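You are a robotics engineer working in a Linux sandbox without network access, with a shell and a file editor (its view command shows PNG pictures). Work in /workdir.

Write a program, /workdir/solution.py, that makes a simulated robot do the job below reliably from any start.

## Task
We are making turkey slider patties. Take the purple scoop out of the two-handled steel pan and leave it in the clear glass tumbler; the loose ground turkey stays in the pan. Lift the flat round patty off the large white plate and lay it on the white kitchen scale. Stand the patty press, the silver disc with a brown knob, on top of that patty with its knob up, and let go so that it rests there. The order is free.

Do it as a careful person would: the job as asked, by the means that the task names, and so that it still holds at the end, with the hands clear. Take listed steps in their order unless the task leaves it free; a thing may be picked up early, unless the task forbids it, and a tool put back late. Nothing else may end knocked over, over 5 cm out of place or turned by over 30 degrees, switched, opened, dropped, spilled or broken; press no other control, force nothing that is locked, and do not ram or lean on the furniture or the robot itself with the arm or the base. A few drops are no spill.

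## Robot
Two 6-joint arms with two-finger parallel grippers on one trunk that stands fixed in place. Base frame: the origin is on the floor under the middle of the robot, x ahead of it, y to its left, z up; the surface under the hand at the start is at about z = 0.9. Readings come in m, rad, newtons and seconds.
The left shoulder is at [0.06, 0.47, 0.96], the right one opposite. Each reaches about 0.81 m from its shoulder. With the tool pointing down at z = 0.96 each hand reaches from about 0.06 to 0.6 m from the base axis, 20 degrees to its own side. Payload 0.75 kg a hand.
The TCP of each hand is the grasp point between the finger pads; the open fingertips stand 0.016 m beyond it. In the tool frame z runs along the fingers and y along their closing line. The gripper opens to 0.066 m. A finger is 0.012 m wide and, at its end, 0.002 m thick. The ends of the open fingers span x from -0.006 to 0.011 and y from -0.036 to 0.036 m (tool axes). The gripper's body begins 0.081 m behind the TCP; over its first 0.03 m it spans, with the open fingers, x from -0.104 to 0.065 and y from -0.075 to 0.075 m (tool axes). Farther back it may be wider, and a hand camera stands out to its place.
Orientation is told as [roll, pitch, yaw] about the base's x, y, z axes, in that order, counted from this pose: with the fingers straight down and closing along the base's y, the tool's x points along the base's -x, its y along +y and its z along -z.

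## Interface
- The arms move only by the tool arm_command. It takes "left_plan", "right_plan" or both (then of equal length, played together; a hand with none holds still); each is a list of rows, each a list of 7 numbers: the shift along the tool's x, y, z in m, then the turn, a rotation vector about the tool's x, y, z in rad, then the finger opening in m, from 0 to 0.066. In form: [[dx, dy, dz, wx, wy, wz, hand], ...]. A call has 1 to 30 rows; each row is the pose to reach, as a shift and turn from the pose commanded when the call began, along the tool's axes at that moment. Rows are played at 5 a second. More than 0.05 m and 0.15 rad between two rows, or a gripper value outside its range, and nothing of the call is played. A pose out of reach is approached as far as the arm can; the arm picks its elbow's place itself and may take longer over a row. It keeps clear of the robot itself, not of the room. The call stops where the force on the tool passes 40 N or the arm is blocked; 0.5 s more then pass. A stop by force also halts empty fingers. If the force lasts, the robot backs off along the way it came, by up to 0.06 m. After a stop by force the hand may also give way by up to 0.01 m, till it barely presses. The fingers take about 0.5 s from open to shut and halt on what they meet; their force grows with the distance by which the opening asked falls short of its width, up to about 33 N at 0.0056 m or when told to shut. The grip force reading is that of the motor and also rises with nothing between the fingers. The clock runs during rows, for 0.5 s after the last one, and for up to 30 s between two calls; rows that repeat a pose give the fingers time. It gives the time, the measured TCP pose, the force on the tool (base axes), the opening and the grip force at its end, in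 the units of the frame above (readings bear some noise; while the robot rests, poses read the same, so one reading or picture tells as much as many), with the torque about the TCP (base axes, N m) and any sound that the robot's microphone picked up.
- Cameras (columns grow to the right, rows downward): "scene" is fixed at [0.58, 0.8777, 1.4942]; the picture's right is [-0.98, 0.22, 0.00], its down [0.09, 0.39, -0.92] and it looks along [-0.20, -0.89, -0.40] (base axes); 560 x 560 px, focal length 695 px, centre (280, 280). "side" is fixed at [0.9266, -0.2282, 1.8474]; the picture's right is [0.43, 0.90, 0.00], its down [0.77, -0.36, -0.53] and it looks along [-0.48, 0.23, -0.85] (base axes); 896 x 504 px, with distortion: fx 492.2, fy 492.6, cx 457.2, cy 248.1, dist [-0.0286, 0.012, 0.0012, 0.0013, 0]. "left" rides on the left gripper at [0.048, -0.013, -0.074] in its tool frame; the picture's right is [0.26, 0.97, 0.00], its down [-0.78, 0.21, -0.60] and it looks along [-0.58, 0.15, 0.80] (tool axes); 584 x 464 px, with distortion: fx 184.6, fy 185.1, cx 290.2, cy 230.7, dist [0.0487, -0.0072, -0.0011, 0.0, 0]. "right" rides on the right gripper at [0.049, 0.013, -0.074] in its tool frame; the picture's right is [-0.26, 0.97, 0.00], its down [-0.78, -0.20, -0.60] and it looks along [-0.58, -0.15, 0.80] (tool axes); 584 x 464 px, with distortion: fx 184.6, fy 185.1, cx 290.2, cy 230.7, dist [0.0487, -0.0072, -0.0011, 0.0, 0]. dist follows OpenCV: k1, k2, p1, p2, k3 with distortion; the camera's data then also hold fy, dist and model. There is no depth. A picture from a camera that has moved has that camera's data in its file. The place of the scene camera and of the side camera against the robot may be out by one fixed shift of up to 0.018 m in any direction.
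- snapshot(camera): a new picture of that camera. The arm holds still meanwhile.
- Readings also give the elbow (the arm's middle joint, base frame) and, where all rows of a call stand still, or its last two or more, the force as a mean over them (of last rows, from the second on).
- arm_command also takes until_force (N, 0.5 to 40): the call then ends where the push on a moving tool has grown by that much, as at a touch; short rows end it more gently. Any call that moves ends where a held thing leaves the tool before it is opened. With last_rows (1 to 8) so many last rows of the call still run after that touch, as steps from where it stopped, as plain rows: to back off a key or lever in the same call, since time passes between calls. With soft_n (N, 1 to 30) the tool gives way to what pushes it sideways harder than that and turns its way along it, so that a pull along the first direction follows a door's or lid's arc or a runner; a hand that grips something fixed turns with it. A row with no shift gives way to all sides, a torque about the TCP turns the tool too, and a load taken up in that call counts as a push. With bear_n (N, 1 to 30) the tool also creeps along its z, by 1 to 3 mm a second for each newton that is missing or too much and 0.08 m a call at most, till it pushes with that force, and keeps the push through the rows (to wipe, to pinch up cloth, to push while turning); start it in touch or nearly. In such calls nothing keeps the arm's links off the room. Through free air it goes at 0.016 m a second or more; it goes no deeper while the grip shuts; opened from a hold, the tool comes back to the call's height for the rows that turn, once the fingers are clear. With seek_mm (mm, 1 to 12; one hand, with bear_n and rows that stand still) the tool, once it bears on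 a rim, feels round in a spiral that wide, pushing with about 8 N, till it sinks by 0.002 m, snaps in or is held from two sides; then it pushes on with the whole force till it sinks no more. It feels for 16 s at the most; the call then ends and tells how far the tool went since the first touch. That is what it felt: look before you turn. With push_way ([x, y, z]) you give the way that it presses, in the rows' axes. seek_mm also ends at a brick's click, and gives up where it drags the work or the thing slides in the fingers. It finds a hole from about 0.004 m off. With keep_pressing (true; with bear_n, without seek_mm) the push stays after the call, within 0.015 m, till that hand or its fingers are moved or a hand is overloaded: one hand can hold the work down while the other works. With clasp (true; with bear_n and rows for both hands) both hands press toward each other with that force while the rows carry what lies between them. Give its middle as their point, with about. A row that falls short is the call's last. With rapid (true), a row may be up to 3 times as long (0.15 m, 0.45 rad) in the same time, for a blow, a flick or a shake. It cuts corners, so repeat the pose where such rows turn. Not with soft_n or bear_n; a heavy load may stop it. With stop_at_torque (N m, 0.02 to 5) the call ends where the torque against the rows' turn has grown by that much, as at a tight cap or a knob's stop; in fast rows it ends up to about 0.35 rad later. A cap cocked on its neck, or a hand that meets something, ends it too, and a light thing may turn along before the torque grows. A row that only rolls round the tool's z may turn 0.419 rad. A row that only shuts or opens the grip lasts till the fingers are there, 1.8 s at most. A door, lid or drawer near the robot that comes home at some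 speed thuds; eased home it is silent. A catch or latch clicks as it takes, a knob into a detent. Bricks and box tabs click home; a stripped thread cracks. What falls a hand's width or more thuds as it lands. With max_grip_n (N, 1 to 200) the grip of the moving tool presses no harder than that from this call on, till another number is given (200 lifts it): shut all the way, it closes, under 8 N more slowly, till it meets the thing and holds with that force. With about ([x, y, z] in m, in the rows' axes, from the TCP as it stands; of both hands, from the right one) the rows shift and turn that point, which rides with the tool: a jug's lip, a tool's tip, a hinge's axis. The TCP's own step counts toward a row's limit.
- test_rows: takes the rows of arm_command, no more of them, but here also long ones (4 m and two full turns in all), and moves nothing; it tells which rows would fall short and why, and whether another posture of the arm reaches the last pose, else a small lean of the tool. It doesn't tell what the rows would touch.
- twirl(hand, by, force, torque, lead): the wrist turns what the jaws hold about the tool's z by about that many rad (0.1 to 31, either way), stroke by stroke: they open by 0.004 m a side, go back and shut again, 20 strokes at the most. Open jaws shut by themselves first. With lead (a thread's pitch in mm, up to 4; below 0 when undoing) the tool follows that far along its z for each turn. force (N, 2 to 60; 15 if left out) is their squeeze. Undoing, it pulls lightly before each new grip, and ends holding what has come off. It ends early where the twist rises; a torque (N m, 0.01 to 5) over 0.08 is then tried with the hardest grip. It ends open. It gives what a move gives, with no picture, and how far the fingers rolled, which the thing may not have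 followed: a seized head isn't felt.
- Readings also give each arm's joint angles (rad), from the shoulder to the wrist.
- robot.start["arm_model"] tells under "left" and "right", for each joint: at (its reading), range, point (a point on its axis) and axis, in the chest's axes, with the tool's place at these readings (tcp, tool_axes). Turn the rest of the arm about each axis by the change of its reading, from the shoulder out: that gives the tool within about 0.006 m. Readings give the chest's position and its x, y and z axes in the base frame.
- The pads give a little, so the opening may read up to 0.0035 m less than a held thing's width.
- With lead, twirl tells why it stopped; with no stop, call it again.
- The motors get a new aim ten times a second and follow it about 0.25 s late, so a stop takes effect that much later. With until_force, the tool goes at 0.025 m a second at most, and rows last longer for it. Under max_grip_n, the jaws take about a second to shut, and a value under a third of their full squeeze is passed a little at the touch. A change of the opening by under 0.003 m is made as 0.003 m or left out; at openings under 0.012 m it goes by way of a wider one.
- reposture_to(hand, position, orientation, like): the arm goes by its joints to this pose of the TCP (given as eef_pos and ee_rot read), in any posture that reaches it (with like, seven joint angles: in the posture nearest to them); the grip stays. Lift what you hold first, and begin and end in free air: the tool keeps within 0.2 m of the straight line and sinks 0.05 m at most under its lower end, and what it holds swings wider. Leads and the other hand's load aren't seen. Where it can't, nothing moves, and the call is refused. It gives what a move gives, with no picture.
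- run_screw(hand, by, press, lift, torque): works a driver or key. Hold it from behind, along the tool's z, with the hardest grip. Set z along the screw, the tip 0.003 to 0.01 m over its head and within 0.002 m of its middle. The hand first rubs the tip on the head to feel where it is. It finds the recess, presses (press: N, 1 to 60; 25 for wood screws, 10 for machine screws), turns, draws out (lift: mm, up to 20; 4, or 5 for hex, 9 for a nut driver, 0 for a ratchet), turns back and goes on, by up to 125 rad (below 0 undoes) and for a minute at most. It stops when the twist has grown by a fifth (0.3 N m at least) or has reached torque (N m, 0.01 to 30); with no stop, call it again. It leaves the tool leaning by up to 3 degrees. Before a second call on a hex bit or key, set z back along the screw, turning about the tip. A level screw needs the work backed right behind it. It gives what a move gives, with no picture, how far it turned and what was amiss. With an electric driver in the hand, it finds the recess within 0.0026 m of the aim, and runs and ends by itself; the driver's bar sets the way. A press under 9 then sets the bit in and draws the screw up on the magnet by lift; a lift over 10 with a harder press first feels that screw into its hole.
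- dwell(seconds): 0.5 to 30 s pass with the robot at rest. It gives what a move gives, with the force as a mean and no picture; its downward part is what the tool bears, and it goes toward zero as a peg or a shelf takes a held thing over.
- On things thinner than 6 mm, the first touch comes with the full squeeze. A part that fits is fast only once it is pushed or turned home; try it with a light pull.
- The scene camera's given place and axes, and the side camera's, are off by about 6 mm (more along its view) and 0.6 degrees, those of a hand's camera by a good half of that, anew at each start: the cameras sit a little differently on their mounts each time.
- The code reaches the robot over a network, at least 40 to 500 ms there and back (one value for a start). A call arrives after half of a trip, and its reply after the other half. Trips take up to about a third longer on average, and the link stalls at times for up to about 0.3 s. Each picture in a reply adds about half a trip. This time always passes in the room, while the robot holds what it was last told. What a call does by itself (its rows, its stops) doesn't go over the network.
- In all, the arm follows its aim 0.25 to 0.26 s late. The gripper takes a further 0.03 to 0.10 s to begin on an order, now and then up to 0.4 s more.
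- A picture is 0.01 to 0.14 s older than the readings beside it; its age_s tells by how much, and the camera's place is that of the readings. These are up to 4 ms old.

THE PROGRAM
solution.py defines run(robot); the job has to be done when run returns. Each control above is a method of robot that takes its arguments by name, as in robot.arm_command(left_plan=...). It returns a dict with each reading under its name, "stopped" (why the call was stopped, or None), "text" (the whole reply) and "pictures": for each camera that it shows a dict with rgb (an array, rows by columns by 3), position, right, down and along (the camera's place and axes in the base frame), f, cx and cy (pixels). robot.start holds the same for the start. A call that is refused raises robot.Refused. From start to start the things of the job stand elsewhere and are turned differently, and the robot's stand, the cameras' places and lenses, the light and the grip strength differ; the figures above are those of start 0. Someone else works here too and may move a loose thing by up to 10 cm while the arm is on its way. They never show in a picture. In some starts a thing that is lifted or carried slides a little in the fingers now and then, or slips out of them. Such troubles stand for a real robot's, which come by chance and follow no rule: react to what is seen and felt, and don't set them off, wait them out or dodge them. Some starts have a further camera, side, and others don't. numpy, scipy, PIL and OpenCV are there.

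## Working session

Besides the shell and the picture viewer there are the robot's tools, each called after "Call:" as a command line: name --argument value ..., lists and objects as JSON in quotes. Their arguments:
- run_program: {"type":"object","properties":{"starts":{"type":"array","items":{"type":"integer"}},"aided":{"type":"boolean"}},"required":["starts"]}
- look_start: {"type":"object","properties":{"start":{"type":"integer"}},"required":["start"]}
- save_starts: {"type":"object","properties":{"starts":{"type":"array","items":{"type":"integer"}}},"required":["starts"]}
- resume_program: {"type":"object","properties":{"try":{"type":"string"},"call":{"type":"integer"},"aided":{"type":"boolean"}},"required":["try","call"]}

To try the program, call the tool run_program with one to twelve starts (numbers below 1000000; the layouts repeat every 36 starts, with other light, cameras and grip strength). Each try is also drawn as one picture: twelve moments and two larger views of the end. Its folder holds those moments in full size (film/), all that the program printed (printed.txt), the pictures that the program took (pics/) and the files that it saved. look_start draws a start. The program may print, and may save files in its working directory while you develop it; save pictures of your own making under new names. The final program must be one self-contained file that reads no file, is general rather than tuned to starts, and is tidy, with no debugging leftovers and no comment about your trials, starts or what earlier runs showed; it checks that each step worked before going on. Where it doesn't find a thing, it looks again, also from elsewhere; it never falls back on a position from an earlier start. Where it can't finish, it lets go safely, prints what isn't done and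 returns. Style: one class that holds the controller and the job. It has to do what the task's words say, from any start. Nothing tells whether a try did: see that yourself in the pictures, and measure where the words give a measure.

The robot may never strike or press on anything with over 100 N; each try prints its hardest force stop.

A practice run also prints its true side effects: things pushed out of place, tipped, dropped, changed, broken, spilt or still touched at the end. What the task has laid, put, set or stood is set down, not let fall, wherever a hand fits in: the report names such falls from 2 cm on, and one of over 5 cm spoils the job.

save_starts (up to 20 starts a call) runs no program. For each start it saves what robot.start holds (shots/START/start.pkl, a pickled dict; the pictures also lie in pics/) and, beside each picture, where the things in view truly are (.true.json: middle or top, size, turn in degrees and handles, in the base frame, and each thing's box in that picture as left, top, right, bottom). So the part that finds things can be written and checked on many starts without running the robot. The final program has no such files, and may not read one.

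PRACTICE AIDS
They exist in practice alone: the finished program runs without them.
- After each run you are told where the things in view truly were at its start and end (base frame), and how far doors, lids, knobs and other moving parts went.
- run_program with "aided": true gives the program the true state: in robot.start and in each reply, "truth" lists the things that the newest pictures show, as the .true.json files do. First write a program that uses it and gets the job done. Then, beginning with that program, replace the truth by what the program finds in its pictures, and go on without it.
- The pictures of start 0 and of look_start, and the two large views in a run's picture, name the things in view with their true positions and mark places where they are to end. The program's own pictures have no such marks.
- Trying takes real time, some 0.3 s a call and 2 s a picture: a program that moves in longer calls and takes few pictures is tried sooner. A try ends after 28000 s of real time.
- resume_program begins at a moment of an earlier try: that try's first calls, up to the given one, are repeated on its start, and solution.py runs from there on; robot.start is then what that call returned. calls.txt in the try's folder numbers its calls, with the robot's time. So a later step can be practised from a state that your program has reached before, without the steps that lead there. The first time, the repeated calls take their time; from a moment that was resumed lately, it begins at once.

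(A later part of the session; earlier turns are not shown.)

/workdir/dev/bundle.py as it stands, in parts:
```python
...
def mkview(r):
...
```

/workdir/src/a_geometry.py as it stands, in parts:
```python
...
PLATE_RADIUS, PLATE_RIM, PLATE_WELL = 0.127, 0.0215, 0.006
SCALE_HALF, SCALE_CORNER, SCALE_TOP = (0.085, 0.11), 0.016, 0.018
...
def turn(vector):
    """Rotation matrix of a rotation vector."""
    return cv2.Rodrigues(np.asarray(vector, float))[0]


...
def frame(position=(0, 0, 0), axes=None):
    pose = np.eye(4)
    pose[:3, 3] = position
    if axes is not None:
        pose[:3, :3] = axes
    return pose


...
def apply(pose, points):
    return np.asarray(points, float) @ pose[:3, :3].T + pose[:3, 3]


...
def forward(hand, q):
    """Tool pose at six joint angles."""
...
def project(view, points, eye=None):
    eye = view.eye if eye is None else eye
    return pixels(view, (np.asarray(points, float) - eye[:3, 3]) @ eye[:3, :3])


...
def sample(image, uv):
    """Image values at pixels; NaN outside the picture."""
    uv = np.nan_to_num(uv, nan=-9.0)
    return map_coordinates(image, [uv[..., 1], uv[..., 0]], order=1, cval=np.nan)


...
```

```bash
cd /workdir; cat dev/lib.py; cat dev/bundle.py; cat solution.py
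```

```text
import numpy as np, cv2, pickle, os, json
from scipy.spatial.transform import Rotation as Rot
R0=np.diag([-1.,1,-1])
SH={'left':np.array([0.06,0.47,0.96]),'right':np.array([0.06,-0.47,0.96])}
def rot_of(rpy): return Rot.from_euler('xyz',rpy).as_matrix()@R0
def rpy_of(R): return Rot.from_matrix(R@R0.T).as_euler('xyz')
def rv(v): return Rot.from_rotvec(v).as_matrix()
def lg(R): return Rot.from_matrix(R).as_rotvec()
def unit(v): v=np.asarray(v,float); return v/np.linalg.norm(v)
def tool(heading,tilt=0.,spin=0.):
    return rv([0,0,heading])@rv([0,-tilt,0])@R0@rv([0,0,spin])
def head(hand,p): return np.arctan2(p[1]-SH[hand][1],p[0]-SH[hand][0])
class Cam:
    def __init__(s,d):
        s.rgb=d.get('rgb'); s.p=np.array(d['position'],float)
        M=np.array([d['right'],d['down'],d['along']],float).T
        u,_,v=np.linalg.svd(M); s.R=u@v
        s.K=np.array([[d['f'],0,d['cx']],[0,d.get('fy',d['f']),d['cy']],[0,0,1.]])
        s.dist=np.array(d.get('dist',np.zeros(5)),float)
    def proj(s,P,R=None,p=None):
        R=s.R if R is None else R; p=s.p if p is None else p
        return s.projc((np.asarray(P,float)-p)@R)
    def projc(s,c):
        x=c[...,0]/c[...,2]; y=c[...,1]/c[...,2]; r=x*x+y*y
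        k1,k2,p1,p2,k3=s.dist; g=1+r*(k1+r*(k2+r*k3))
        return np.stack([s.K[0,0]*(x*g+2*p1*x*y+p2*(r+2*x*x))+s.K[0,2],s.K[1,1]*(y*g+p1*(r+2*y*y)+2*p2*x*y)+s.K[1,2]],-1)
    def rayc(s,uv):
        uv=np.asarray(uv,float); n=cv2.undistortPointsIter(uv.reshape(-1,1,2),s.K,s.dist,None,None,(3,30,1e-9)).reshape(uv.shape)
        return np.concatenate([n,np.ones(n.shape[:-1]+(1,))],-1)
    def ray(s,uv): return s.rayc(uv)@s.R.T
    def onz(s,uv,z):
        d=s.ray(uv); return s.p+d*((z-s.p[2])/d[...,2])[...,None]
class Bot:
    def __init__(s,robot):
        s.r=robot; s.last=robot.start; s.log=[]; s.n=0
        s.cmd={h:s.pose(h) for h in SH}; s.gap={h:0.066 for h in SH}
        s.truth={}; s.note(robot.start)
    def note(s,r):
        for t in r.get('truth',[]): s.truth[t['name']]=t
    def pose(s,h): return np.array(s.last[h+'_eef_pos']),rot_of(s.last[h+'_ee_rot'])
    def take(s,r):
        s.last=r; s.note(r)
        if r['stopped']: print('STOPPED',r['stopped'])
        return r
    def show(s,h,tag=''):
        p,R=s.pose(h); cp,cR=s.cmd[h]
        print(f"{tag:10s} t={s.last['time_s']} p={p} lag={np.round((p-cp)*1000,1)} rlag={np.round(np.degrees(lg(R@cR.T)),1)} F={s.last[h+'_force']} gap={s.last[h+'_finger_gap']} gf={s.last[h+'_grip_force']} q={s.last[h+'_joint angles']}")
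    def repo(s,h,p,R):
        s.take(s.r.reposture_to(hand=h,position=list(map(float,p)),orientation=list(map(float,rpy_of(R))),like=s.last[h+'_joint angles'])); s.cmd[h]=(np.array(p,float),R)
    def move(s,h,p,R=None,gap=None,step=0.04,hold=0,**kw):
        cp,cR=s.cmd[h]; R=cR if R is None else R; p=np.array(p,float)
        if gap is not None: s.gap[h]=gap
        d=cR.T@(p-cp); w=lg(cR.T@R)
        n=max(1,int(np.ceil(max(np.linalg.norm(d)/step,np.linalg.norm(w)/0.13))))
        if n+hold>30:
            s.move(h,(p+cp)/2,cR@rv(w/2),step=step,**kw); return s.move(h,p,R,step=step,hold=hold,**kw)
        rows=[[*map(float,d*i/n),*map(float,w*i/n),s.gap[h]] for i in range(1,n+1)]
        rows+=[rows[-1]]*hold
        r=s.take(s.r.arm_command(**{h+'_plan':rows},**kw)); s.cmd[h]=(p,R); return r
    def snap(s,c,tag=''):
        r=s.r.snapshot(camera=c); s.note(r); d=r['pictures'][c]
        rec=dict(cam=c,pic=d,tag=tag,read={k:v for k,v in s.last.items() if k not in('pictures','text','truth')},truth=dict(s.truth),cmd=dict(s.cmd))
        pickle.dump(rec,open(f'snap{s.n:03d}_{c}_{tag}.pkl','wb')); s.n+=1
        return Cam(d)
L1,BEND,L2,L3=0.30594,0.19740,0.3,0.1997
SG={'left':-1,'right':1}
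TOOLQ=np.array([[0,0,1],[0,1,0],[-1,0,0.]])
def fk(h,q):
    s=SG[h]; R=rv([0,0,s*q[0]]); p=SH[h]+R@[L1*np.sin(q[1]+BEND),0,L1*np.cos(q[1]+BEND)]
    R=R@rv([0,q[1]+q[2]-np.pi/2,0]); p=p+R@[L2,0,0]
    R=R@rv([s*q[3],0,0])@rv([0,q[4],0])@rv([s*q[5],0,0])
    return p+R@[L3,0,0],R@TOOLQ
def ik(h,p,R):
    s=SG[h]; w=p-L3*R[:,2]-SH[h]; a=np.arctan2(w[1],w[0]); r=np.hypot(w[0],w[1]); d=np.hypot(r,w[2])
    if d>L1+L2-0.002: return None
    e=np.arccos((d*d-L1*L1-L2*L2)/(2*L1*L2)); u=np.arctan2(r,w[2])-np.arctan2(L2*np.sin(e),L1+L2*np.cos(e))
    M=(rv([0,0,a])@rv([0,u+e-np.pi/2,0])).T@R@TOOLQ.T
    x,y,z=Rot.from_matrix(M).as_euler('XYX')
    if abs(x)>np.pi/2: x,y,z=x-np.sign(x)*np.pi,-y,z-np.sign(z)*np.pi
    return np.array([s*a,u-BEND,e+BEND,s*x,y,s*z])
def q6(r,h): return np.array(r[h+'_joint angles'])[[0,1,3,4,5,6]]
# offline: per-picture camera poses from known outlines, then fit of kinematic error models
import sys,glob,pickle; sys.path.insert(0,'src')
from a_geometry import *
np.set_printoptions(precision=2,suppress=True,linewidth=200)
def mkview(r):
    d=r['pic']; v=SimpleNamespace(name=r['cam'],rgb=d['rgb'])
    u,_,w=np.linalg.svd(np.array([d['right'],d['down'],d['along']]).T); v.given=frame(d['position'],u@w); v.eye=v.given
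    v.K=np.array([[d['f'],0,d['cx']],[0,d.get('fy',d['f']),d['cy']],[0,0,1.]]); v.dist=np.array(d.get('dist',np.zeros(5)),float)
    g=cv2.GaussianBlur(d['rgb'].astype(np.float32)/255,(0,0),0.7); v.white=(g[...,1:].mean(2))**1.6
    if v.name in HANDS:
        v.q=np.array(r['read'][v.name+'_joint angles'])[[0,1,3,4,5,6]]; gap=r['read'][v.name+'_finger_gap']
        m=np.zeros(v.rgb.shape[:2],np.uint8); T=forward(v.name,v.q)
        for s in(-1,1):
            P=(FINGER+[0,gap/2,0])*[1,s,1]; uv=project(v,apply(T,P)); cv2.fillConvexPoly(m,cv2.convexHull(np.clip(uv[np.isfinite(uv[:,0])],-3000,3000).astype(np.int32)),1)
        v.mask=cv2.dilate(m,np.ones((17,17),np.uint8))>0; v.white[v.mask]=np.nan
    return v
def fitpose(v,pl,x0):
    P=np.r_[OUTLINES['plate'][0]+[*pl[:2],0.9],OUTLINES['scale'][0]+[pl[0]-0.08,pl[1]+0.25,0.9]]; N=np.r_[OUTLINES['plate'][1],OUTLINES['scale'][1]]
    x=x0.copy()
    for w in(30,20,10,5,3,3):
        uv,n=picture_normals(lambda p:project(v,p,v.given@twist(x)),P,N); vis=np.isfinite(sample(v.white,uv))
        E,ok=bright_edges(v.white,uv[vis],n[vis],w)
        if ok.sum()<30: return None
        Q=P[vis][ok];E=E[ok];n=n[vis][ok]
        f=lambda x:np.r_[((project(v,Q,v.given@twist(x))-E)*n).sum(1),x[:3]/0.05,x[3:]/0.2]
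        so=least_squares(f,x,loss='cauchy',f_scale=max(w/6,0.5)); x=so.x
    return dict(v=v,x=x,Q=Q,E=E,n=n,e=np.median(abs(so.fun)),fr=(abs(so.fun[:-6])<1.5).sum()/vis.sum())
if __name__=='__main__':
  for run in sys.argv[1:]:
   for h in HANDS:
    O=[]
    for f in sorted(glob.glob(run+f'/snap*_{h}_*.pkl')):
        if 'gap' in f: continue
        r=pickle.load(open(f,'rb')); o=fitpose(mkview(r),np.array(r['truth']['turkey patty']['centre']),np.zeros(6))
        if o and o['fr']>0.8: O.append(o)
    def eye(v,dq,m): return forward(h,v.q+dq)@inverse(forward(h,v.q))@v.given@twist(m)
    for play in (1e-5,0.005):
        def res(x):
            o=[x[:6]/0.05,x[6:9]/0.003,x[9:12]/0.005,x[13:]/play]
            for i,k in enumerate(O): o.append((((project(k['v'],k['Q'],eye(k['v'],x[:6]+x[13+6*i:19+6*i],x[6:12]))-k['E'])*k['n']).sum(1)+x[12])/1.0)
            return np.concatenate(o)
        s=least_squares(res,np.zeros(13+6*len(O)),loss='soft_l1',x_scale='jac'); x=s.x
        print(run,h,len(O),'play',play,'rms',np.std(s.fun[12+6*len(O):]).round(2),'dq',np.degrees(x[:6]),'mount',x[6:9]*1e3,np.degrees(x[9:12]),'bloom',x[12].round(2))
    for i,k in enumerate(O): print('   q',k['v'].q,'play',np.degrees(x[13+6*i:19+6*i]),'tcp',1e3*(forward(h,k['v'].q+x[:6]+x[13+6*i:19+6*i])-forward(h,k['v'].q+x[:6]))[:3,3],len(k['Q']),round(k['e'],2))
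import sys; sys.path.insert(0,'/workdir/dev')
from lib import *
def run(robot):
    sys.stdout=open('log.txt','w',buffering=1)
    b=Bot(robot)
    for c in ('scene','side'): b.snap(c,'s')
    pat=np.array(b.truth['turkey patty']['centre']); sc=pat+[-0.08,0.25,0]
    s=np.array(b.truth['purple portion scoop']['centre'])
    b.repo('left',[0.3,0.55,1.2],tool(0))
    def go(h,p,R,tag):
        q=ik(h,np.array(p),R)
        if q is None or abs(q[4])>2.15 or abs(q[5])>3 or q[2]<0.35: print('skip',tag,q); return
        b.repo(h,p,R); b.show(h,tag); b.snap(h,tag)
    def views(h,t,n,seed):
        g=np.random.default_rng(seed); k=0
        while k<n:
            p=np.r_[t[:2]+g.uniform(-0.15,0.15,2),g.uniform(1.1,1.17)]
            R=tool(head(h,p)+g.uniform(-1.2,1.2),g.uniform(0,1.0),g.uniform(-2.9,2.9))
            q=ik(h,p,R)
            if q is None or not 0.45<q[4]<2.1 or abs(q[5])>2.9 or q[2]<0.45: continue
            d=R.T@(t-(p+R@[0.049,0,-0.074])); ang=np.degrees(np.arctan2(d[0],d[2]))
            if not -25<ang<-5 or abs(d[1]/d[2])>0.4 or np.linalg.norm(d)>0.42: continue
            go(h,p,R,'cal'); k+=1
    h='right'
    go(h,[pat[0]-0.1,pat[1],1.15],tool(0),'cal')
    views(h,sc,12,1)
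    p=np.r_[pat[:2]+[-0.02,0],0.99]
    go(h,p,tool(head(h,p),-0.4),'f')
    for g in (0.066,0.044,0.022,0.0):
        b.move(h,*b.cmd[h],gap=g,hold=3); b.show(h,'gap'); b.snap(h,f'gap{int(g*1000)}')
    b.move(h,p+[0,0,0.15],tool(head(h,p),0.2),gap=0.066)
    for dx,dy,z,tl,sp,yw in [(-0.15,-0.2,1.15,0.5,0,0.5),(-0.05,-0.2,1.15,0.7,1.2,0),(-0.1,0.05,1.17,1.0,-1.5,0),(-0.03,-0.03,1.17,1.0,2.9,0),(-0.12,-0.12,1.1,1.0,0,0)]:
        p=np.r_[s[:2]+[dx,dy],z]; go(h,p,tool(head(h,p)+yw,tl,sp),'scoop')
    b.repo(h,[0.3,-0.5,1.2],tool(0))
    h='left'
    views(h,sc,10,2)
    for dx,dy,z,tl,sp,yw in [(-0.15,0.15,1.15,1.1,2.9,0),(-0.2,0.2,1.15,0.7,0,0)]:
        p=np.r_[s[:2]+[dx,dy],z]; go(h,p,tool(head(h,p)+yw,tl,sp),'scoop')
```

View /workdir/start0/pics/000_side.png

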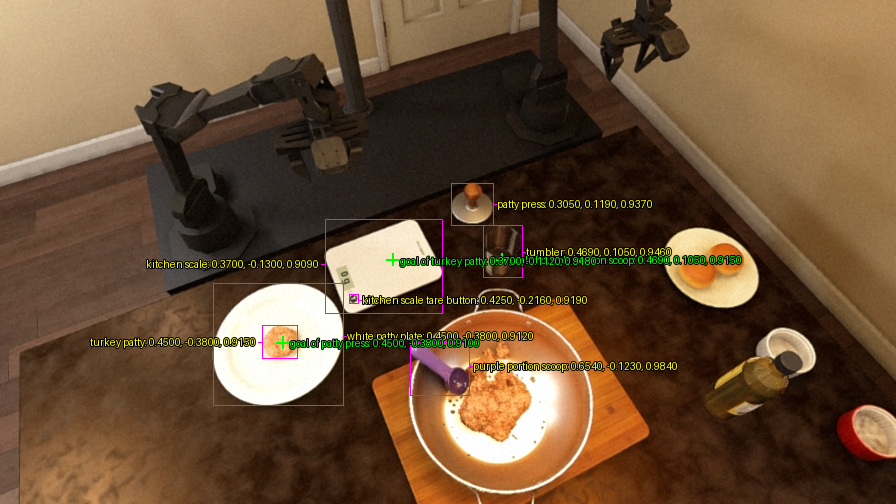

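View /workdir/start0/pics/000_scene.png

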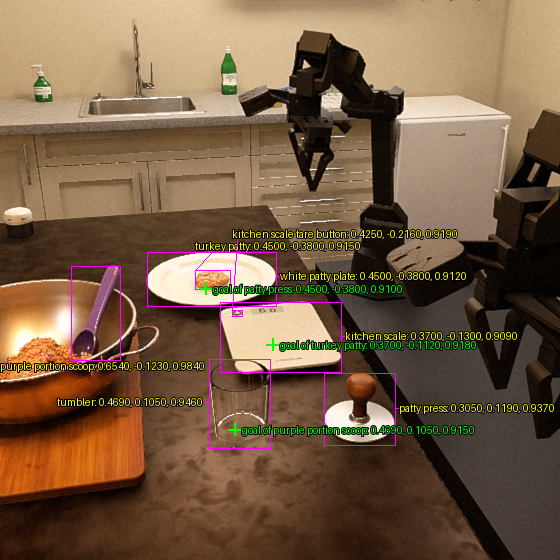

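```bash
cd /workdir; cat shots/0/pics/000_side.true.json | python3 -c "import json,sys; d=json.load(sys.stdin); [print(x) for x in (d if isinstance(d,list) else d.get('things',d))]"; cat dev/mont.py dev/snaps.py dev/summ.py; ls runs/006_start6 | head -50
```

```text
{'name': 'purple portion scoop', 'centre': [0.654, -0.123, 0.984], 'size': [0.164, 0.049, 0.026], 'yaw': 45.0, 'tilt': 54, 'foot_top_z': [0.909, 1.059], 'box': [410, 342, 469, 395]}
{'name': 'tumbler', 'centre': [0.469, 0.105, 0.946], 'size': [0.08, 0.078, 0.092], 'yaw': -35.0, 'tilt': 0, 'foot_top_z': [0.9, 0.992], 'box': [483, 225, 522, 277]}
{'name': 'turkey patty', 'centre': [0.45, -0.38, 0.915], 'corners': [[0.482, -0.37, 0.909], [0.442, -0.346, 0.916], [0.416, -0.384, 0.916], [0.459, -0.41, 0.909]], 'top_z': 0.924, 'box': [262, 325, 297, 358]}
{'name': 'kitchen scale pan', 'top': [0.37, -0.112, 0.918], 'size': [0.146, 0.14], 'yaw': 0.0}
{'name': 'patty press', 'centre': [0.305, 0.119, 0.937], 'size': [0.098, 0.098, 0.075], 'yaw': -180.0, 'tilt': 0, 'foot_top_z': [0.9, 0.975], 'box': [451, 183, 493, 225]}
{'name': 'kitchen scale', 'centre': [0.37, -0.13, 0.909], 'size': [0.17, 0.22, 0.018], 'yaw': 0.0, 'tilt': 0, 'foot_top_z': [0.9, 0.918], 'box': [325, 219, 442, 313]}
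{'name': 'kitchen scale tare button', 'centre': [0.425, -0.216, 0.919], 'handles': [[0.425, -0.216, 0.921]], 'moves': 'slides', 'axis': [0.0, 0.0, -1.0], 'now': -0.0, 'shut_open': [0.0, 0.002], 'box': [349, 294, 358, 303]}
{'name': 'white patty plate', 'centre': [0.45, -0.38, 0.912], 'size': [0.254, 0.254, 0.023], 'yaw': -90.0, 'tilt': 0, 'foot_top_z': [0.9, 0.923], 'box': [213, 283, 343, 405]}
import sys,cv2,numpy as np
def mont(files,cols,w,out,labels=None):
    ims=[]
    for i,f in enumerate(files):
        im=cv2.imread(f) if isinstance(f,str) else f
        h=int(im.shape[0]*w/im.shape[1])
        im=cv2.resize(im,(w,h),interpolation=cv2.INTER_AREA if w<im.shape[1] else cv2.INTER_CUBIC)
        if labels: cv2.putText(im,str(labels[i]),(4,16),0,0.55,(0,255,255),2)
        ims.append(im)
    H=max(i.shape[0] for i in ims)
    rows=(len(ims)+cols-1)//cols
    M=np.zeros((rows*H,cols*w,3),np.uint8)
    for i,im in enumerate(ims): M[i//cols*H:i//cols*H+im.shape[0],i%cols*w:i%cols*w+w]=im
    cv2.imwrite(out,M)
if __name__=='__main__':
    mont(sys.argv[4:],int(sys.argv[2]),int(sys.argv[3]),sys.argv[1],[f.split('/')[-1][:-4] for f in sys.argv[4:]])
import sys,glob,pickle; sys.path.insert(0,'dev')
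from mont import *
F=[f for a in sys.argv[4:] for f in sorted(glob.glob(a))]
I=[pickle.load(open(f,'rb'))['pic']['rgb'][...,::-1].copy() for f in F]
mont(I,int(sys.argv[2]),int(sys.argv[3]),sys.argv[1],[f.split('/')[-1][4:-4] for f in F])
import pickle,json,glob,os,numpy as np
for s in sorted(int(x) for x in os.listdir('shots')):
    d=pickle.load(open(f'shots/{s}/start.pkl','rb'))
    T={}
    for f in glob.glob(f'shots/{s}/pics/*.true.json'):
        for t in json.load(open(f))['things']: T[t['name']]=t
    g=lambda n,k='centre':T.get(n,{}).get(k,[0,0])[:2]
    print(s,len(d['pictures']),'L',np.round(d['left_eef_pos'][:2],2),'R',np.round(d['right_eef_pos'][:2],2),'sc',g('purple portion scoop'),T['purple portion scoop']['yaw'],'tum',g('tumbler'),'pr',g('patty press'),'pat',g('turkey patty'),'scale',g('kitchen scale pan','top'))
calls.txt
film
film.png
log.txt
pics
printed.txt
snap000_scene_s.pkl
snap001_side_s.pkl
snap002_right_cal.pkl
snap003_right_cal.pkl
snap004_right_cal.pkl
snap005_right_cal.pkl
snap006_right_cal.pkl
snap007_right_cal.pkl
snap008_right_cal.pkl
snap009_right_cal.pkl
snap010_right_cal.pkl
snap011_right_cal.pkl
snap012_right_cal.pkl
snap013_right_cal.pkl
snap014_right_cal.pkl
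snap015_right_f.pkl
snap016_right_gap66.pkl
snap017_right_gap44.pkl
snap018_right_gap22.pkl
snap019_right_gap0.pkl
snap020_right_scoop.pkl
snap021_right_scoop.pkl
snap022_right_scoop.pkl
snap023_left_cal.pkl
snap024_left_cal.pkl
snap025_left_cal.pkl
snap026_left_cal.pkl
snap027_left_cal.pkl
snap028_left_cal.pkl
snap029_left_cal.pkl
snap030_left_cal.pkl
snap031_left_cal.pkl
snap032_left_cal.pkl
snap033_left_scoop.pkl
snap034_left_scoop.pkl
solution.py
```

```bash
cd /workdir; cat > dev/layouts.py <<'E'
import pickle,json,glob,os,numpy as np
def truth(s):
    T={}
    for f in glob.glob(f'/workdir/shots/{s}/pics/*.true.json'):
        for t in json.load(open(f))['things']: T[t['name']]=t
    return T
if __name__=='__main__':
  L=np.array([0.06,0.47]);R=np.array([0.06,-0.47]);d=lambda a,b:round(float(np.linalg.norm(np.array(a[:2])-b)),2)
  for s in range(36):
    T=truth(s); st=pickle.load(open(f'shots/{s}/start.pkl','rb'))
    sc=np.array(T['purple portion scoop']['centre']);h=sc[:2]-0.045*np.array([0.707,0.707])
    tu=T['tumbler']['centre'];pr=T['patty press']['centre'];pa=T['turkey patty']['centre'];sl=np.array(pa)+[-0.08,0.268,0]
    print(f"{s:2d} pat {pa[:2]} R{d(pa,R)} | scale R{d(sl,R)} L{d(sl,L)} | press {pr[:2]} R{d(pr,R)} L{d(pr,L)} | handle R{d(h,R)} L{d(h,L)} yaw {T['purple portion scoop']['yaw']} | tum {tu[:2]} R{d(tu,R)} L{d(tu,L)} | t-p {d(tu,np.array(pr[:2]))}")
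E
python3 dev/layouts.py
```

```text
 0 pat [0.45, -0.38] R0.4 | scale R0.47 L0.66 | press [0.305, 0.119] R0.64 L0.43 | handle R0.64 L0.84 yaw 45.0 | tum [0.469, 0.105] R0.71 L0.55 | t-p 0.16
 1 pat [0.45, -0.33] R0.41 | scale R0.51 L0.62 | press [0.303, 0.155] R0.67 L0.4 | handle R0.67 L0.8 yaw 45.0 | tum [0.478, 0.178] R0.77 L0.51 | t-p 0.18
 2 pat [0.45, -0.28] R0.43 | scale R0.55 L0.57 | press [0.384, 0.269] R0.81 L0.38 | handle R0.7 L0.77 yaw 45.0 | tum [0.316, 0.144] R0.67 L0.41 | t-p 0.14
 3 pat [0.45, -0.38] R0.4 | scale R0.47 L0.66 | press [0.311, 0.091] R0.61 L0.45 | handle R0.64 L0.84 yaw 45.0 | tum [0.466, 0.096] R0.7 L0.55 | t-p 0.16
 4 pat [0.45, -0.38] R0.4 | scale R0.47 L0.66 | press [0.283, 0.133] R0.64 L0.4 | handle R0.64 L0.84 yaw 45.0 | tum [0.48, 0.135] R0.74 L0.54 | t-p 0.2
 5 pat [0.45, -0.28] R0.43 | scale R0.55 L0.57 | press [0.332, 0.236] R0.76 L0.36 | handle R0.7 L0.77 yaw 45.0 | tum [0.495, 0.22] R0.82 L0.5 | t-p 0.16
 6 pat [0.45, -0.28] R0.43 | scale R0.55 L0.57 | press [0.299, 0.247] R0.76 L0.33 | handle R0.7 L0.77 yaw 45.0 | tum [0.502, 0.279] R0.87 L0.48 | t-p 0.21
 7 pat [0.45, -0.38] R0.4 | scale R0.47 L0.66 | press [0.351, 0.178] R0.71 L0.41 | handle R0.64 L0.84 yaw 45.0 | tum [0.481, 0.115] R0.72 L0.55 | t-p 0.14
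 8 pat [0.45, -0.28] R0.43 | scale R0.55 L0.57 | press [0.303, 0.299] R0.81 L0.3 | handle R0.7 L0.77 yaw 45.0 | tum [0.463, 0.269] R0.84 L0.45 | t-p 0.16
 9 pat [0.45, -0.38] R0.4 | scale R0.47 L0.66 | press [0.304, 0.127] R0.64 L0.42 | handle R0.64 L0.84 yaw 45.0 | tum [0.45, 0.078] R0.67 L0.55 | t-p 0.15
10 pat [0.45, -0.38] R0.4 | scale R0.47 L0.66 | press [0.291, 0.063] R0.58 L0.47 | handle R0.64 L0.84 yaw 45.0 | tum [0.414, 0.159] R0.72 L0.47 | t-p 0.16
11 pat [0.45, -0.38] R0.4 | scale R0.47 L0.66 | press [0.342, 0.181] R0.71 L0.4 | handle R0.64 L0.84 yaw 45.0 | tum [0.478, 0.042] R0.66 L0.6 | t-p 0.19
12 pat [0.45, -0.38] R0.4 | scale R0.47 L0.66 | press [0.298, 0.102] R0.62 L0.44 | handle R0.64 L0.84 yaw 45.0 | tum [0.461, 0.122] R0.72 L0.53 | t-p 0.16
13 pat [0.45, -0.38] R0.4 | scale R0.47 L0.66 | press [0.299, 0.175] R0.69 L0.38 | handle R0.64 L0.84 yaw 45.0 | tum [0.449, 0.149] R0.73 L0.5 | t-p 0.15
14 pat [0.45, -0.28] R0.43 | scale R0.55 L0.57 | press [0.298, 0.207] R0.72 L0.35 | handle R0.7 L0.77 yaw 45.0 | tum [0.465, 0.282] R0.85 L0.45 | t-p 0.18
15 pat [0.45, -0.28] R0.43 | scale R0.55 L0.57 | press [0.33, 0.235] R0.75 L0.36 | handle R0.7 L0.77 yaw 45.0 | tum [0.473, 0.294] R0.87 L0.45 | t-p 0.15
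16 pat [0.45, -0.28] R0.43 | scale R0.55 L0.57 | press [0.291, 0.245] R0.75 L0.32 | handle R0.7 L0.77 yaw 45.0 | tum [0.467, 0.223] R0.8 L0.48 | t-p 0.18
17 pat [0.45, -0.33] R0.41 | scale R0.51 L0.62 | press [0.31, 0.185] R0.7 L0.38 | handle R0.67 L0.8 yaw 45.0 | tum [0.45, 0.126] R0.71 L0.52 | t-p 0.15
18 pat [0.45, -0.38] R0.4 | scale R0.47 L0.66 | press [0.326, 0.081] R0.61 L0.47 | handle R0.64 L0.84 yaw 45.0 | tum [0.496, 0.168] R0.77 L0.53 | t-p 0.19
19 pat [0.45, -0.28] R0.43 | scale R0.55 L0.57 | press [0.285, 0.165] R0.67 L0.38 | handle R0.7 L0.77 yaw 45.0 | tum [0.513, 0.26] R0.86 L0.5 | t-p 0.25
20 pat [0.45, -0.38] R0.4 | scale R0.47 L0.66 | press [0.299, 0.115] R0.63 L0.43 | handle R0.64 L0.84 yaw 45.0 | tum [0.534, 0.174] R0.8 L0.56 | t-p 0.24
21 pat [0.45, -0.28] R0.43 | scale R0.55 L0.57 | press [0.334, 0.236] R0.76 L0.36 | handle R0.7 L0.77 yaw 45.0 | tum [0.486, 0.149] R0.75 L0.53 | t-p 0.18
22 pat [0.45, -0.58] R0.41 | scale R0.35 L0.84 | press [0.32, -0.029] R0.51 L0.56 | handle R0.57 L1.0 yaw 45.0 | tum [0.474, -0.07] R0.58 L0.68 | t-p 0.16
23 pat [0.5, -0.43] R0.44 | scale R0.47 L0.73 | press [0.334, 0.096] R0.63 L0.46 | handle R0.67 L0.91 yaw 45.0 | tum [0.501, 0.074] R0.7 L0.59 | t-p 0.17
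24 pat [0.5, -0.43] R0.44 | scale R0.47 L0.73 | press [0.347, 0.126] R0.66 L0.45 | handle R0.67 L0.91 yaw 45.0 | tum [0.492, 0.016] R0.65 L0.63 | t-p 0.18
25 pat [0.45, -0.28] R0.43 | scale R0.55 L0.57 | press [0.291, 0.23] R0.74 L0.33 | handle R0.7 L0.77 yaw 45.0 | tum [0.445, 0.162] R0.74 L0.49 | t-p 0.17
26 pat [0.45, -0.28] R0.43 | scale R0.55 L0.57 | press [0.31, 0.183] R0.7 L0.38 | handle R0.7 L0.77 yaw 45.0 | tum [0.431, 0.154] R0.73 L0.49 | t-p 0.12
27 pat [0.5, -0.43] R0.44 | scale R0.47 L0.73 | press [0.404, 0.149] R0.71 L0.47 | handle R0.67 L0.91 yaw 45.0 | tum [0.435, 0.008] R0.61 L0.6 | t-p 0.14
28 pat [0.45, -0.23] R0.46 | scale R0.6 L0.53 | press [0.303, 0.308] R0.82 L0.29 | handle R0.73 L0.74 yaw 45.0 | tum [0.441, 0.325] R0.88 L0.41 | t-p 0.14
29 pat [0.45, -0.28] R0.43 | scale R0.55 L0.57 | press [0.288, 0.286] R0.79 L0.29 | handle R0.7 L0.77 yaw 45.0 | tum [0.487, 0.246] R0.83 L0.48 | t-p 0.2
30 pat [0.45, -0.23] R0.46 | scale R0.6 L0.53 | press [0.296, 0.251] R0.76 L0.32 | handle R0.73 L0.74 yaw 45.0 | tum [0.496, 0.299] R0.88 L0.47 | t-p 0.21
31 pat [0.45, -0.38] R0.4 | scale R0.47 L0.66 | press [0.32, 0.092] R0.62 L0.46 | handle R0.64 L0.84 yaw 45.0 | tum [0.478, 0.135] R0.74 L0.54 | t-p 0.16
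32 pat [0.5, -0.43] R0.44 | scale R0.47 L0.73 | press [0.395, 0.0] R0.58 L0.58 | handle R0.67 L0.91 yaw 45.0 | tum [0.522, 0.121] R0.75 L0.58 | t-p 0.18
33 pat [0.45, -0.28] R0.43 | scale R0.55 L0.57 | press [0.284, 0.188] R0.7 L0.36 | handle R0.7 L0.77 yaw 45.0 | tum [0.463, 0.199] R0.78 L0.49 | t-p 0.18
34 pat [0.5, -0.43] R0.44 | scale R0.47 L0.73 | press [0.354, 0.08] R0.62 L0.49 | handle R0.67 L0.91 yaw 45.0 | tum [0.513, 0.141] R0.76 L0.56 | t-p 0.17
35 pat [0.45, -0.38] R0.4 | scale R0.47 L0.66 | press [0.329, 0.182] R0.71 L0.39 | handle R0.64 L0.84 yaw 45.0 | tum [0.43, 0.049] R0.64 L0.56 | t-p 0.17
```

```bash
cd /workdir; mkdir -p pics; python3 - <<'E'
import sys,pickle; sys.path.insert(0,'dev'); sys.path.insert(0,'src')
from bundle import *
r=pickle.load(open('runs/006_start6/snap016_right_gap66.pkl','rb')); v=mkview(r)
im=cv2.resize(v.rgb[100:380,120:480,::-1],None,fx=3,fy=3,interpolation=cv2.INTER_CUBIC)
T=forward('right',v.q); g=0.033
for s in(-1,1):
    P=np.array([(0.018,g+0.026,-0.037),(0.0085,g+0.0005,0.0143),(-0.0005,g,0.013),(-0.019,g+0.007,-0.061)])*[1,s,1]
    uv=(project(v,apply(T,P))-[120,100]+0.5)*3-0.5
    cv2.polylines(im,[uv.astype(np.int32)],False,(0,255,0),1)
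cv2.imwrite('pics/a.png',im)
E
```

```text
(no output)
```

View /workdir/pics/a.png

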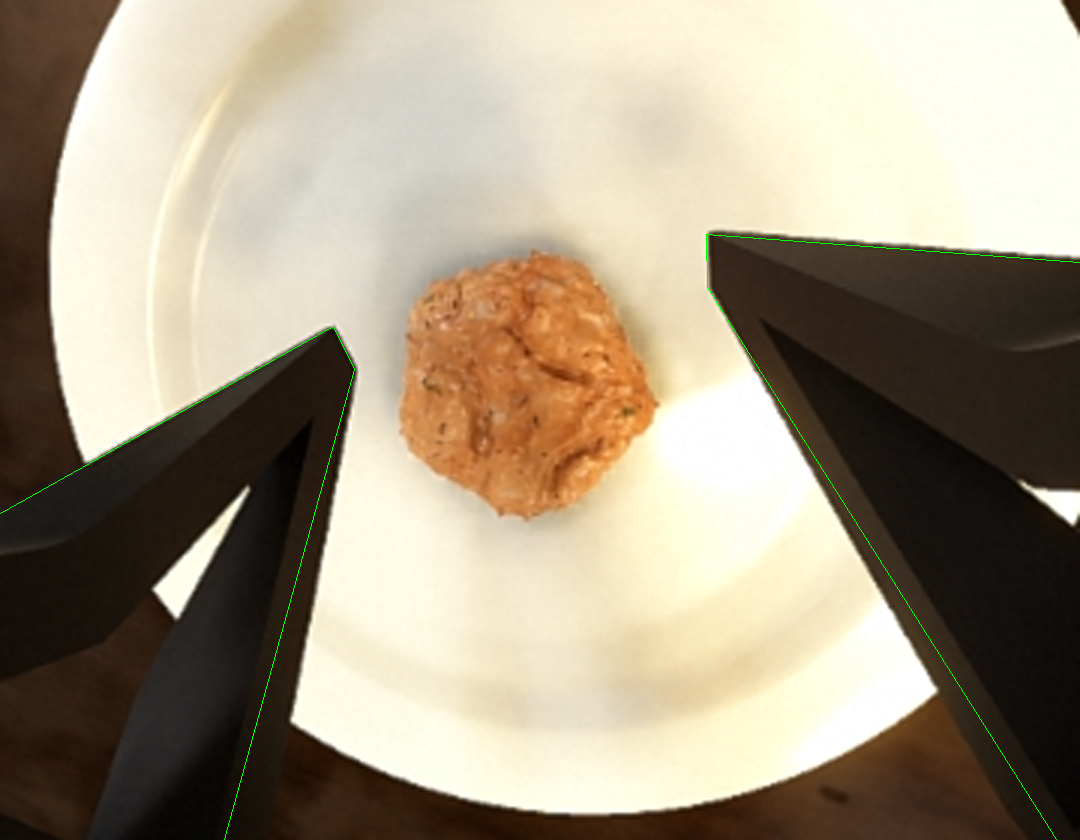

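```bash
cd /workdir; cat > src/b_vision.py <<'E'


def new_view(name, picture):
    """A picture with its lens, its given place and how white each pixel is."""
    left, _, right = np.linalg.svd(np.array([picture["right"], picture["down"], picture["along"]]).T)
    given = frame(picture["position"], left @ right)
    rgb = cv2.GaussianBlur(np.asarray(picture["rgb"], np.float32) / 255, (0, 0), 0.7)
    lens = np.array([[picture["f"], 0, picture["cx"]], [0, picture.get("fy", picture["f"]), picture["cy"]], [0, 0, 1]])
    return SimpleNamespace(name=name, rgb=rgb, K=lens, dist=np.array(picture.get("dist", np.zeros(5)), float),
                           given=given, eye=given, white=rgb[..., 1:].mean(2) ** 1.6,
                           hidden=np.zeros(rgb.shape[:2], bool))


def cover(view, points, grow=0):
    """Mask of the convex hull of points."""
    mask = np.zeros(view.hidden.shape, np.uint8)
    uv = project(view, points)
    uv = uv[np.isfinite(uv[:, 0])]
    if len(uv) > 2:
        hull = cv2.convexHull(np.clip(uv, -3000, 3000).round().astype(np.int32))
        cv2.fillConvexPoly(mask, hull, 1)
        if grow:
            cv2.polylines(mask, [hull], True, 1, 2 * grow)
    return mask > 0


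def level_grid(middle, half, cell, height):
    xs, ys = (np.arange(m - h, m + h, cell) for m, h in zip(middle[:2], half))
    return np.stack(np.broadcast_arrays(xs[:, None], ys[None, :], height), -1)


def spot_white(view, name, table, avoid=None):
    """Best match of the plate or the scale in a picture: its score and its x, y and turn."""
    cell = 0.005
    grid = level_grid((0.45, -0.15), (0.4, 0.75), cell, table + 0.02)
    white = np.nan_to_num(np.clip(sample(np.where(view.hidden, np.nan, view.white), project(view, grid)) / 0.45, 0, 1) - 0.5)
    patch = level_grid((0, 0), (0.1751, 0.1751), cell, 0.0)
    best = (-1.0, None)
    for angle in [0.0] if name == "plate" else np.arange(-np.pi / 2, np.pi / 2, np.pi / 24):
        if name == "plate":
            out = np.linalg.norm(patch, axis=-1) - PLATE_RADIUS
        else:
            out = (np.abs((patch @ turn([0, 0, angle]))[..., :2]) - SCALE_HALF).max(-1)
        inner, outer = (out < -0.004) & (out > -0.06), (out > 0.006) & (out < 0.03)
        score = cv2.filter2D(white, -1, inner / inner.sum() - outer / outer.sum(), borderType=cv2.BORDER_CONSTANT)
        if avoid is not None:
            score[np.linalg.norm(grid[..., :2] - avoid, axis=-1) < 0.17] = -1
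        at = np.unravel_index(score.argmax(), score.shape)
        if score[at] > best[0]:
            best = (score[at], np.r_[grid[at][:2], angle])
    return best
E
cat > dev/t_spot.py <<'E'
import sys,pickle; sys.path.insert(0,'dev')
exec(open('src/a_geometry.py').read()+open('src/b_vision.py').read())
from layouts import truth
np.set_printoptions(precision=2,suppress=True,linewidth=200)
for s in range(40):
    st=pickle.load(open(f'shots/{s}/start.pkl','rb')); T=truth(s); pl=np.array(T['turkey patty']['centre'][:2]); o=f'{s:2d}'
    for c in('scene','side','right','left'):
        v=new_view(c,st['pictures'][c]); a,p=spot_white(v,'plate',0.9); b,q=spot_white(v,'scale',0.9,p[:2] if a>0.6 else None)
        o+=f' | {c} {a:.2f} {1e3*np.linalg.norm(p[:2]-pl):4.0f} {b:.2f} {1e3*np.linalg.norm(q[:2]-pl-[-.08,.25]):4.0f} {np.degrees(q[2]):3.0f}'
    print(o)
E
time python3 dev/t_spot.py
```

```text
 0 | scene 0.74   68 0.86   45   0 | side 0.89   22 0.93   11   0 | right 0.68   22 0.89   32   8 | left 0.35  953 0.45  705 -75
 1 | scene 0.56   30 0.83   18   0 | side 0.93   10 0.93   14   0 | right 0.72   16 0.79   11   8 | left 0.35  947 0.43  713 -45
 2 | scene 0.79   32 0.88   38   0 | side 0.91   15 0.95   18   0 | right 0.69   11 0.73   16   0 | left 0.37  284 0.63   32   8
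 3 | scene 0.71    7 0.87   11   0 | side 0.93    0 0.93    5   0 | right 0.73   14 0.82   21   8 | left 0.34  957 0.45  732 -15
 4 | scene 0.71   68 0.89   40   0 | side 0.90   21 0.92    5   0 | right 0.73   11 0.74   15   0 | left 0.48  952 0.52  723  83
 5 | scene 0.73   21 0.90   18   0 | side 0.67   10 0.88   10   0 | right 0.69   14 0.72    5   0 | left 0.22  305 0.27  464  75
 6 | scene 0.92    7 0.91   10   0 | side 0.93   16 0.93   21   0 | right 0.42   16 0.43  211 -60 | left 0.13  243 0.25  693  45
 7 | scene 0.93   18 0.89   18   0 | side 0.91   27 0.93   14   0 | right 0.22   18 0.21  332 -22 | left 0.43  975 0.54  733  83
 8 | scene 0.69   11 0.88   10   0 | side 0.77    7 0.91    5   0 | right 0.59   25 0.74   21   0 | left 0.39  279 0.62   22   0
 9 | scene 0.80   21 0.92   25   0 | side 0.94   29 0.91   18   0 | right 0.70    5 0.73    7   8 | left 0.35  969 0.44  720 -67
10 | scene 0.73    7 0.92   15   0 | side 0.93   25 0.93   29   0 | right 0.68    5 0.75   15   8 | left 0.34  956 0.46  732 -15
11 | scene 0.76   32 0.90   32   0 | side 0.87    7 0.93   15   0 | right 0.75   16 0.82    5   8 | left 0.35  936 0.44  716 -37
12 | scene 0.61  296 0.50  201 -67 | side 0.85   11 0.88    7   0 | right 0.71   14 0.79    5   0 | left 0.41  913 0.56  684 -90
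13 | scene 0.62  221 0.60  396  83 | side 0.94   11 0.92    7   0 | right 0.72   16 0.88   11   0 | left 0.41  935 0.51  709 -37
14 | scene 0.87   11 0.91    7   0 | side 0.94   11 0.93    5   0 | right 0.64    5 0.68   11   0 | left 0.45  252 0.63   10   0
15 | scene 0.58  277 0.87   11   0 | side 0.93   15 0.94   14   0 | right 0.58   27 0.71   21   8 | left 0.20  255 0.24   36 -90
16 | scene 0.78   10 0.82   15   0 | side 0.83   10 0.93   21   0 | right 0.70   16 0.78   25   8 | left 0.44  262 0.66   21   0
17 | scene 0.71   18 0.88   11   0 | side 0.89    0 0.87   10   0 | right 0.59   21 0.72    7   0 | left 0.26  954 0.36  730  45
18 | scene 0.63  323 0.48  168 -52 | side 0.89   27 0.88   18   0 | right 0.55   50 0.79   36   0 | left 0.42  937 0.55  702  75
19 | scene 0.85   15 0.83    7   0 | side 0.93   11 0.90    7   0 | right 0.69   18 0.69    5   0 | left 0.25  899 0.37  678  30
20 | scene 0.84   61 0.90   36   0 | side 0.87   30 0.92   15   0 | right 0.62   36 0.85   36   0 | left 0.47  917 0.58  691 -90
21 | scene 0.88   50 0.92   25   0 | side 0.94   18 0.92   14   0 | right 0.72   20 0.75   21   8 | left 0.47  253 0.70   10   0
22 | scene 0.77   18 0.80   22   8 | side 0.83   14 0.86   10   0 | right 0.77   22 0.87   25   0 | left 0.30  890 0.38  754  83
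23 | scene 0.60   16 0.78   11   8 | side 0.90   25 0.94   25   0 | right 0.63   29 0.74   21   0 | left 0.27  886 0.50  675  -7
24 | scene 0.82   18 0.88   25   0 | side 0.93    5 0.93    7   0 | right 0.51  269 0.81    0   0 | left 0.39  984 0.50  760 -52
25 | scene 0.92   36 0.90   35   0 | side 0.93    7 0.92   11   0 | right 0.65    7 0.73   11   8 | left 0.13  488 0.24  687  45
26 | scene 0.80    0 0.88    5   0 | side 0.89   18 0.86   15   0 | right 0.67   25 0.70   11   0 | left 0.21  902 0.35  691  45
27 | scene 0.90   16 0.89   16   0 | side 0.84   35 0.89   21   0 | right 0.62  239 0.40  296  23 | left 0.31  949 0.51  705 -15
28 | scene 0.91    7 0.91   14   0 | side 0.92   16 0.94    0   0 | right 0.43   10 0.54  228 -45 | left 0.44  289 0.71   40   0
29 | scene 0.63   35 0.79   32   0 | side 0.77   25 0.84   11   0 | right 0.67   30 0.72   21   0 | left 0.49  247 0.67   35   0
30 | scene 0.89   10 0.86    7   0 | side 0.88   15 0.90    5   0 | right 0.47   15 0.57  221 -45 | left 0.42  285 0.71   20   0
31 | scene 0.69   36 0.88   36   0 | side 0.90   15 0.89    5   0 | right 0.52   21 0.73   11   8 | left 0.44  957 0.53  716  83
32 | scene 0.69   15 0.89   15   0 | side 0.91    5 0.91   14   0 | right 0.66    5 0.64    7   8 | left 0.43  899 0.55  693   8
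33 | scene 0.93   39 0.92   46   0 | side 0.89   25 0.90   16   0 | right 0.63    5 0.77   11   0 | left 0.25  901 0.37  680  45
34 | scene 0.91   22 0.88   21   0 | side 0.91   15 0.93   16   0 | right 0.62  253 0.49  275 -90 | left 0.37  938 0.55  707  -7
35 | scene 0.93   15 0.89   15   0 | side 0.91   10 0.91   25   0 | right 0.71    7 0.81   16   8 | left 0.39  920 0.51  691  83
36 | scene 0.81   21 0.85   32   0 | side 0.81   18 0.86   15   0 | right 0.66   32 0.89   35   8 | left 0.35  946 0.49  727 -15
37 | scene 0.68   21 0.91   16   0 | side 0.89   25 0.87   16   0 | right 0.58   21 0.73   18   8 | left 0.35  939 0.46  709 -37
38 | scene 0.78    5 0.85   14   0 | side 0.90   28 0.91   16   0 | right 0.67   10 0.74   20   0 | left 0.16  482 0.23  675  30
39 | scene 0.79   46 0.79   29   0 | side 0.87   25 0.88   18   0 | right 0.70   14 0.80   21   8 | left 0.36  961 0.45  713 -75
real	0m18.977s
user	0m18.285s
sys	0m0.386s
```

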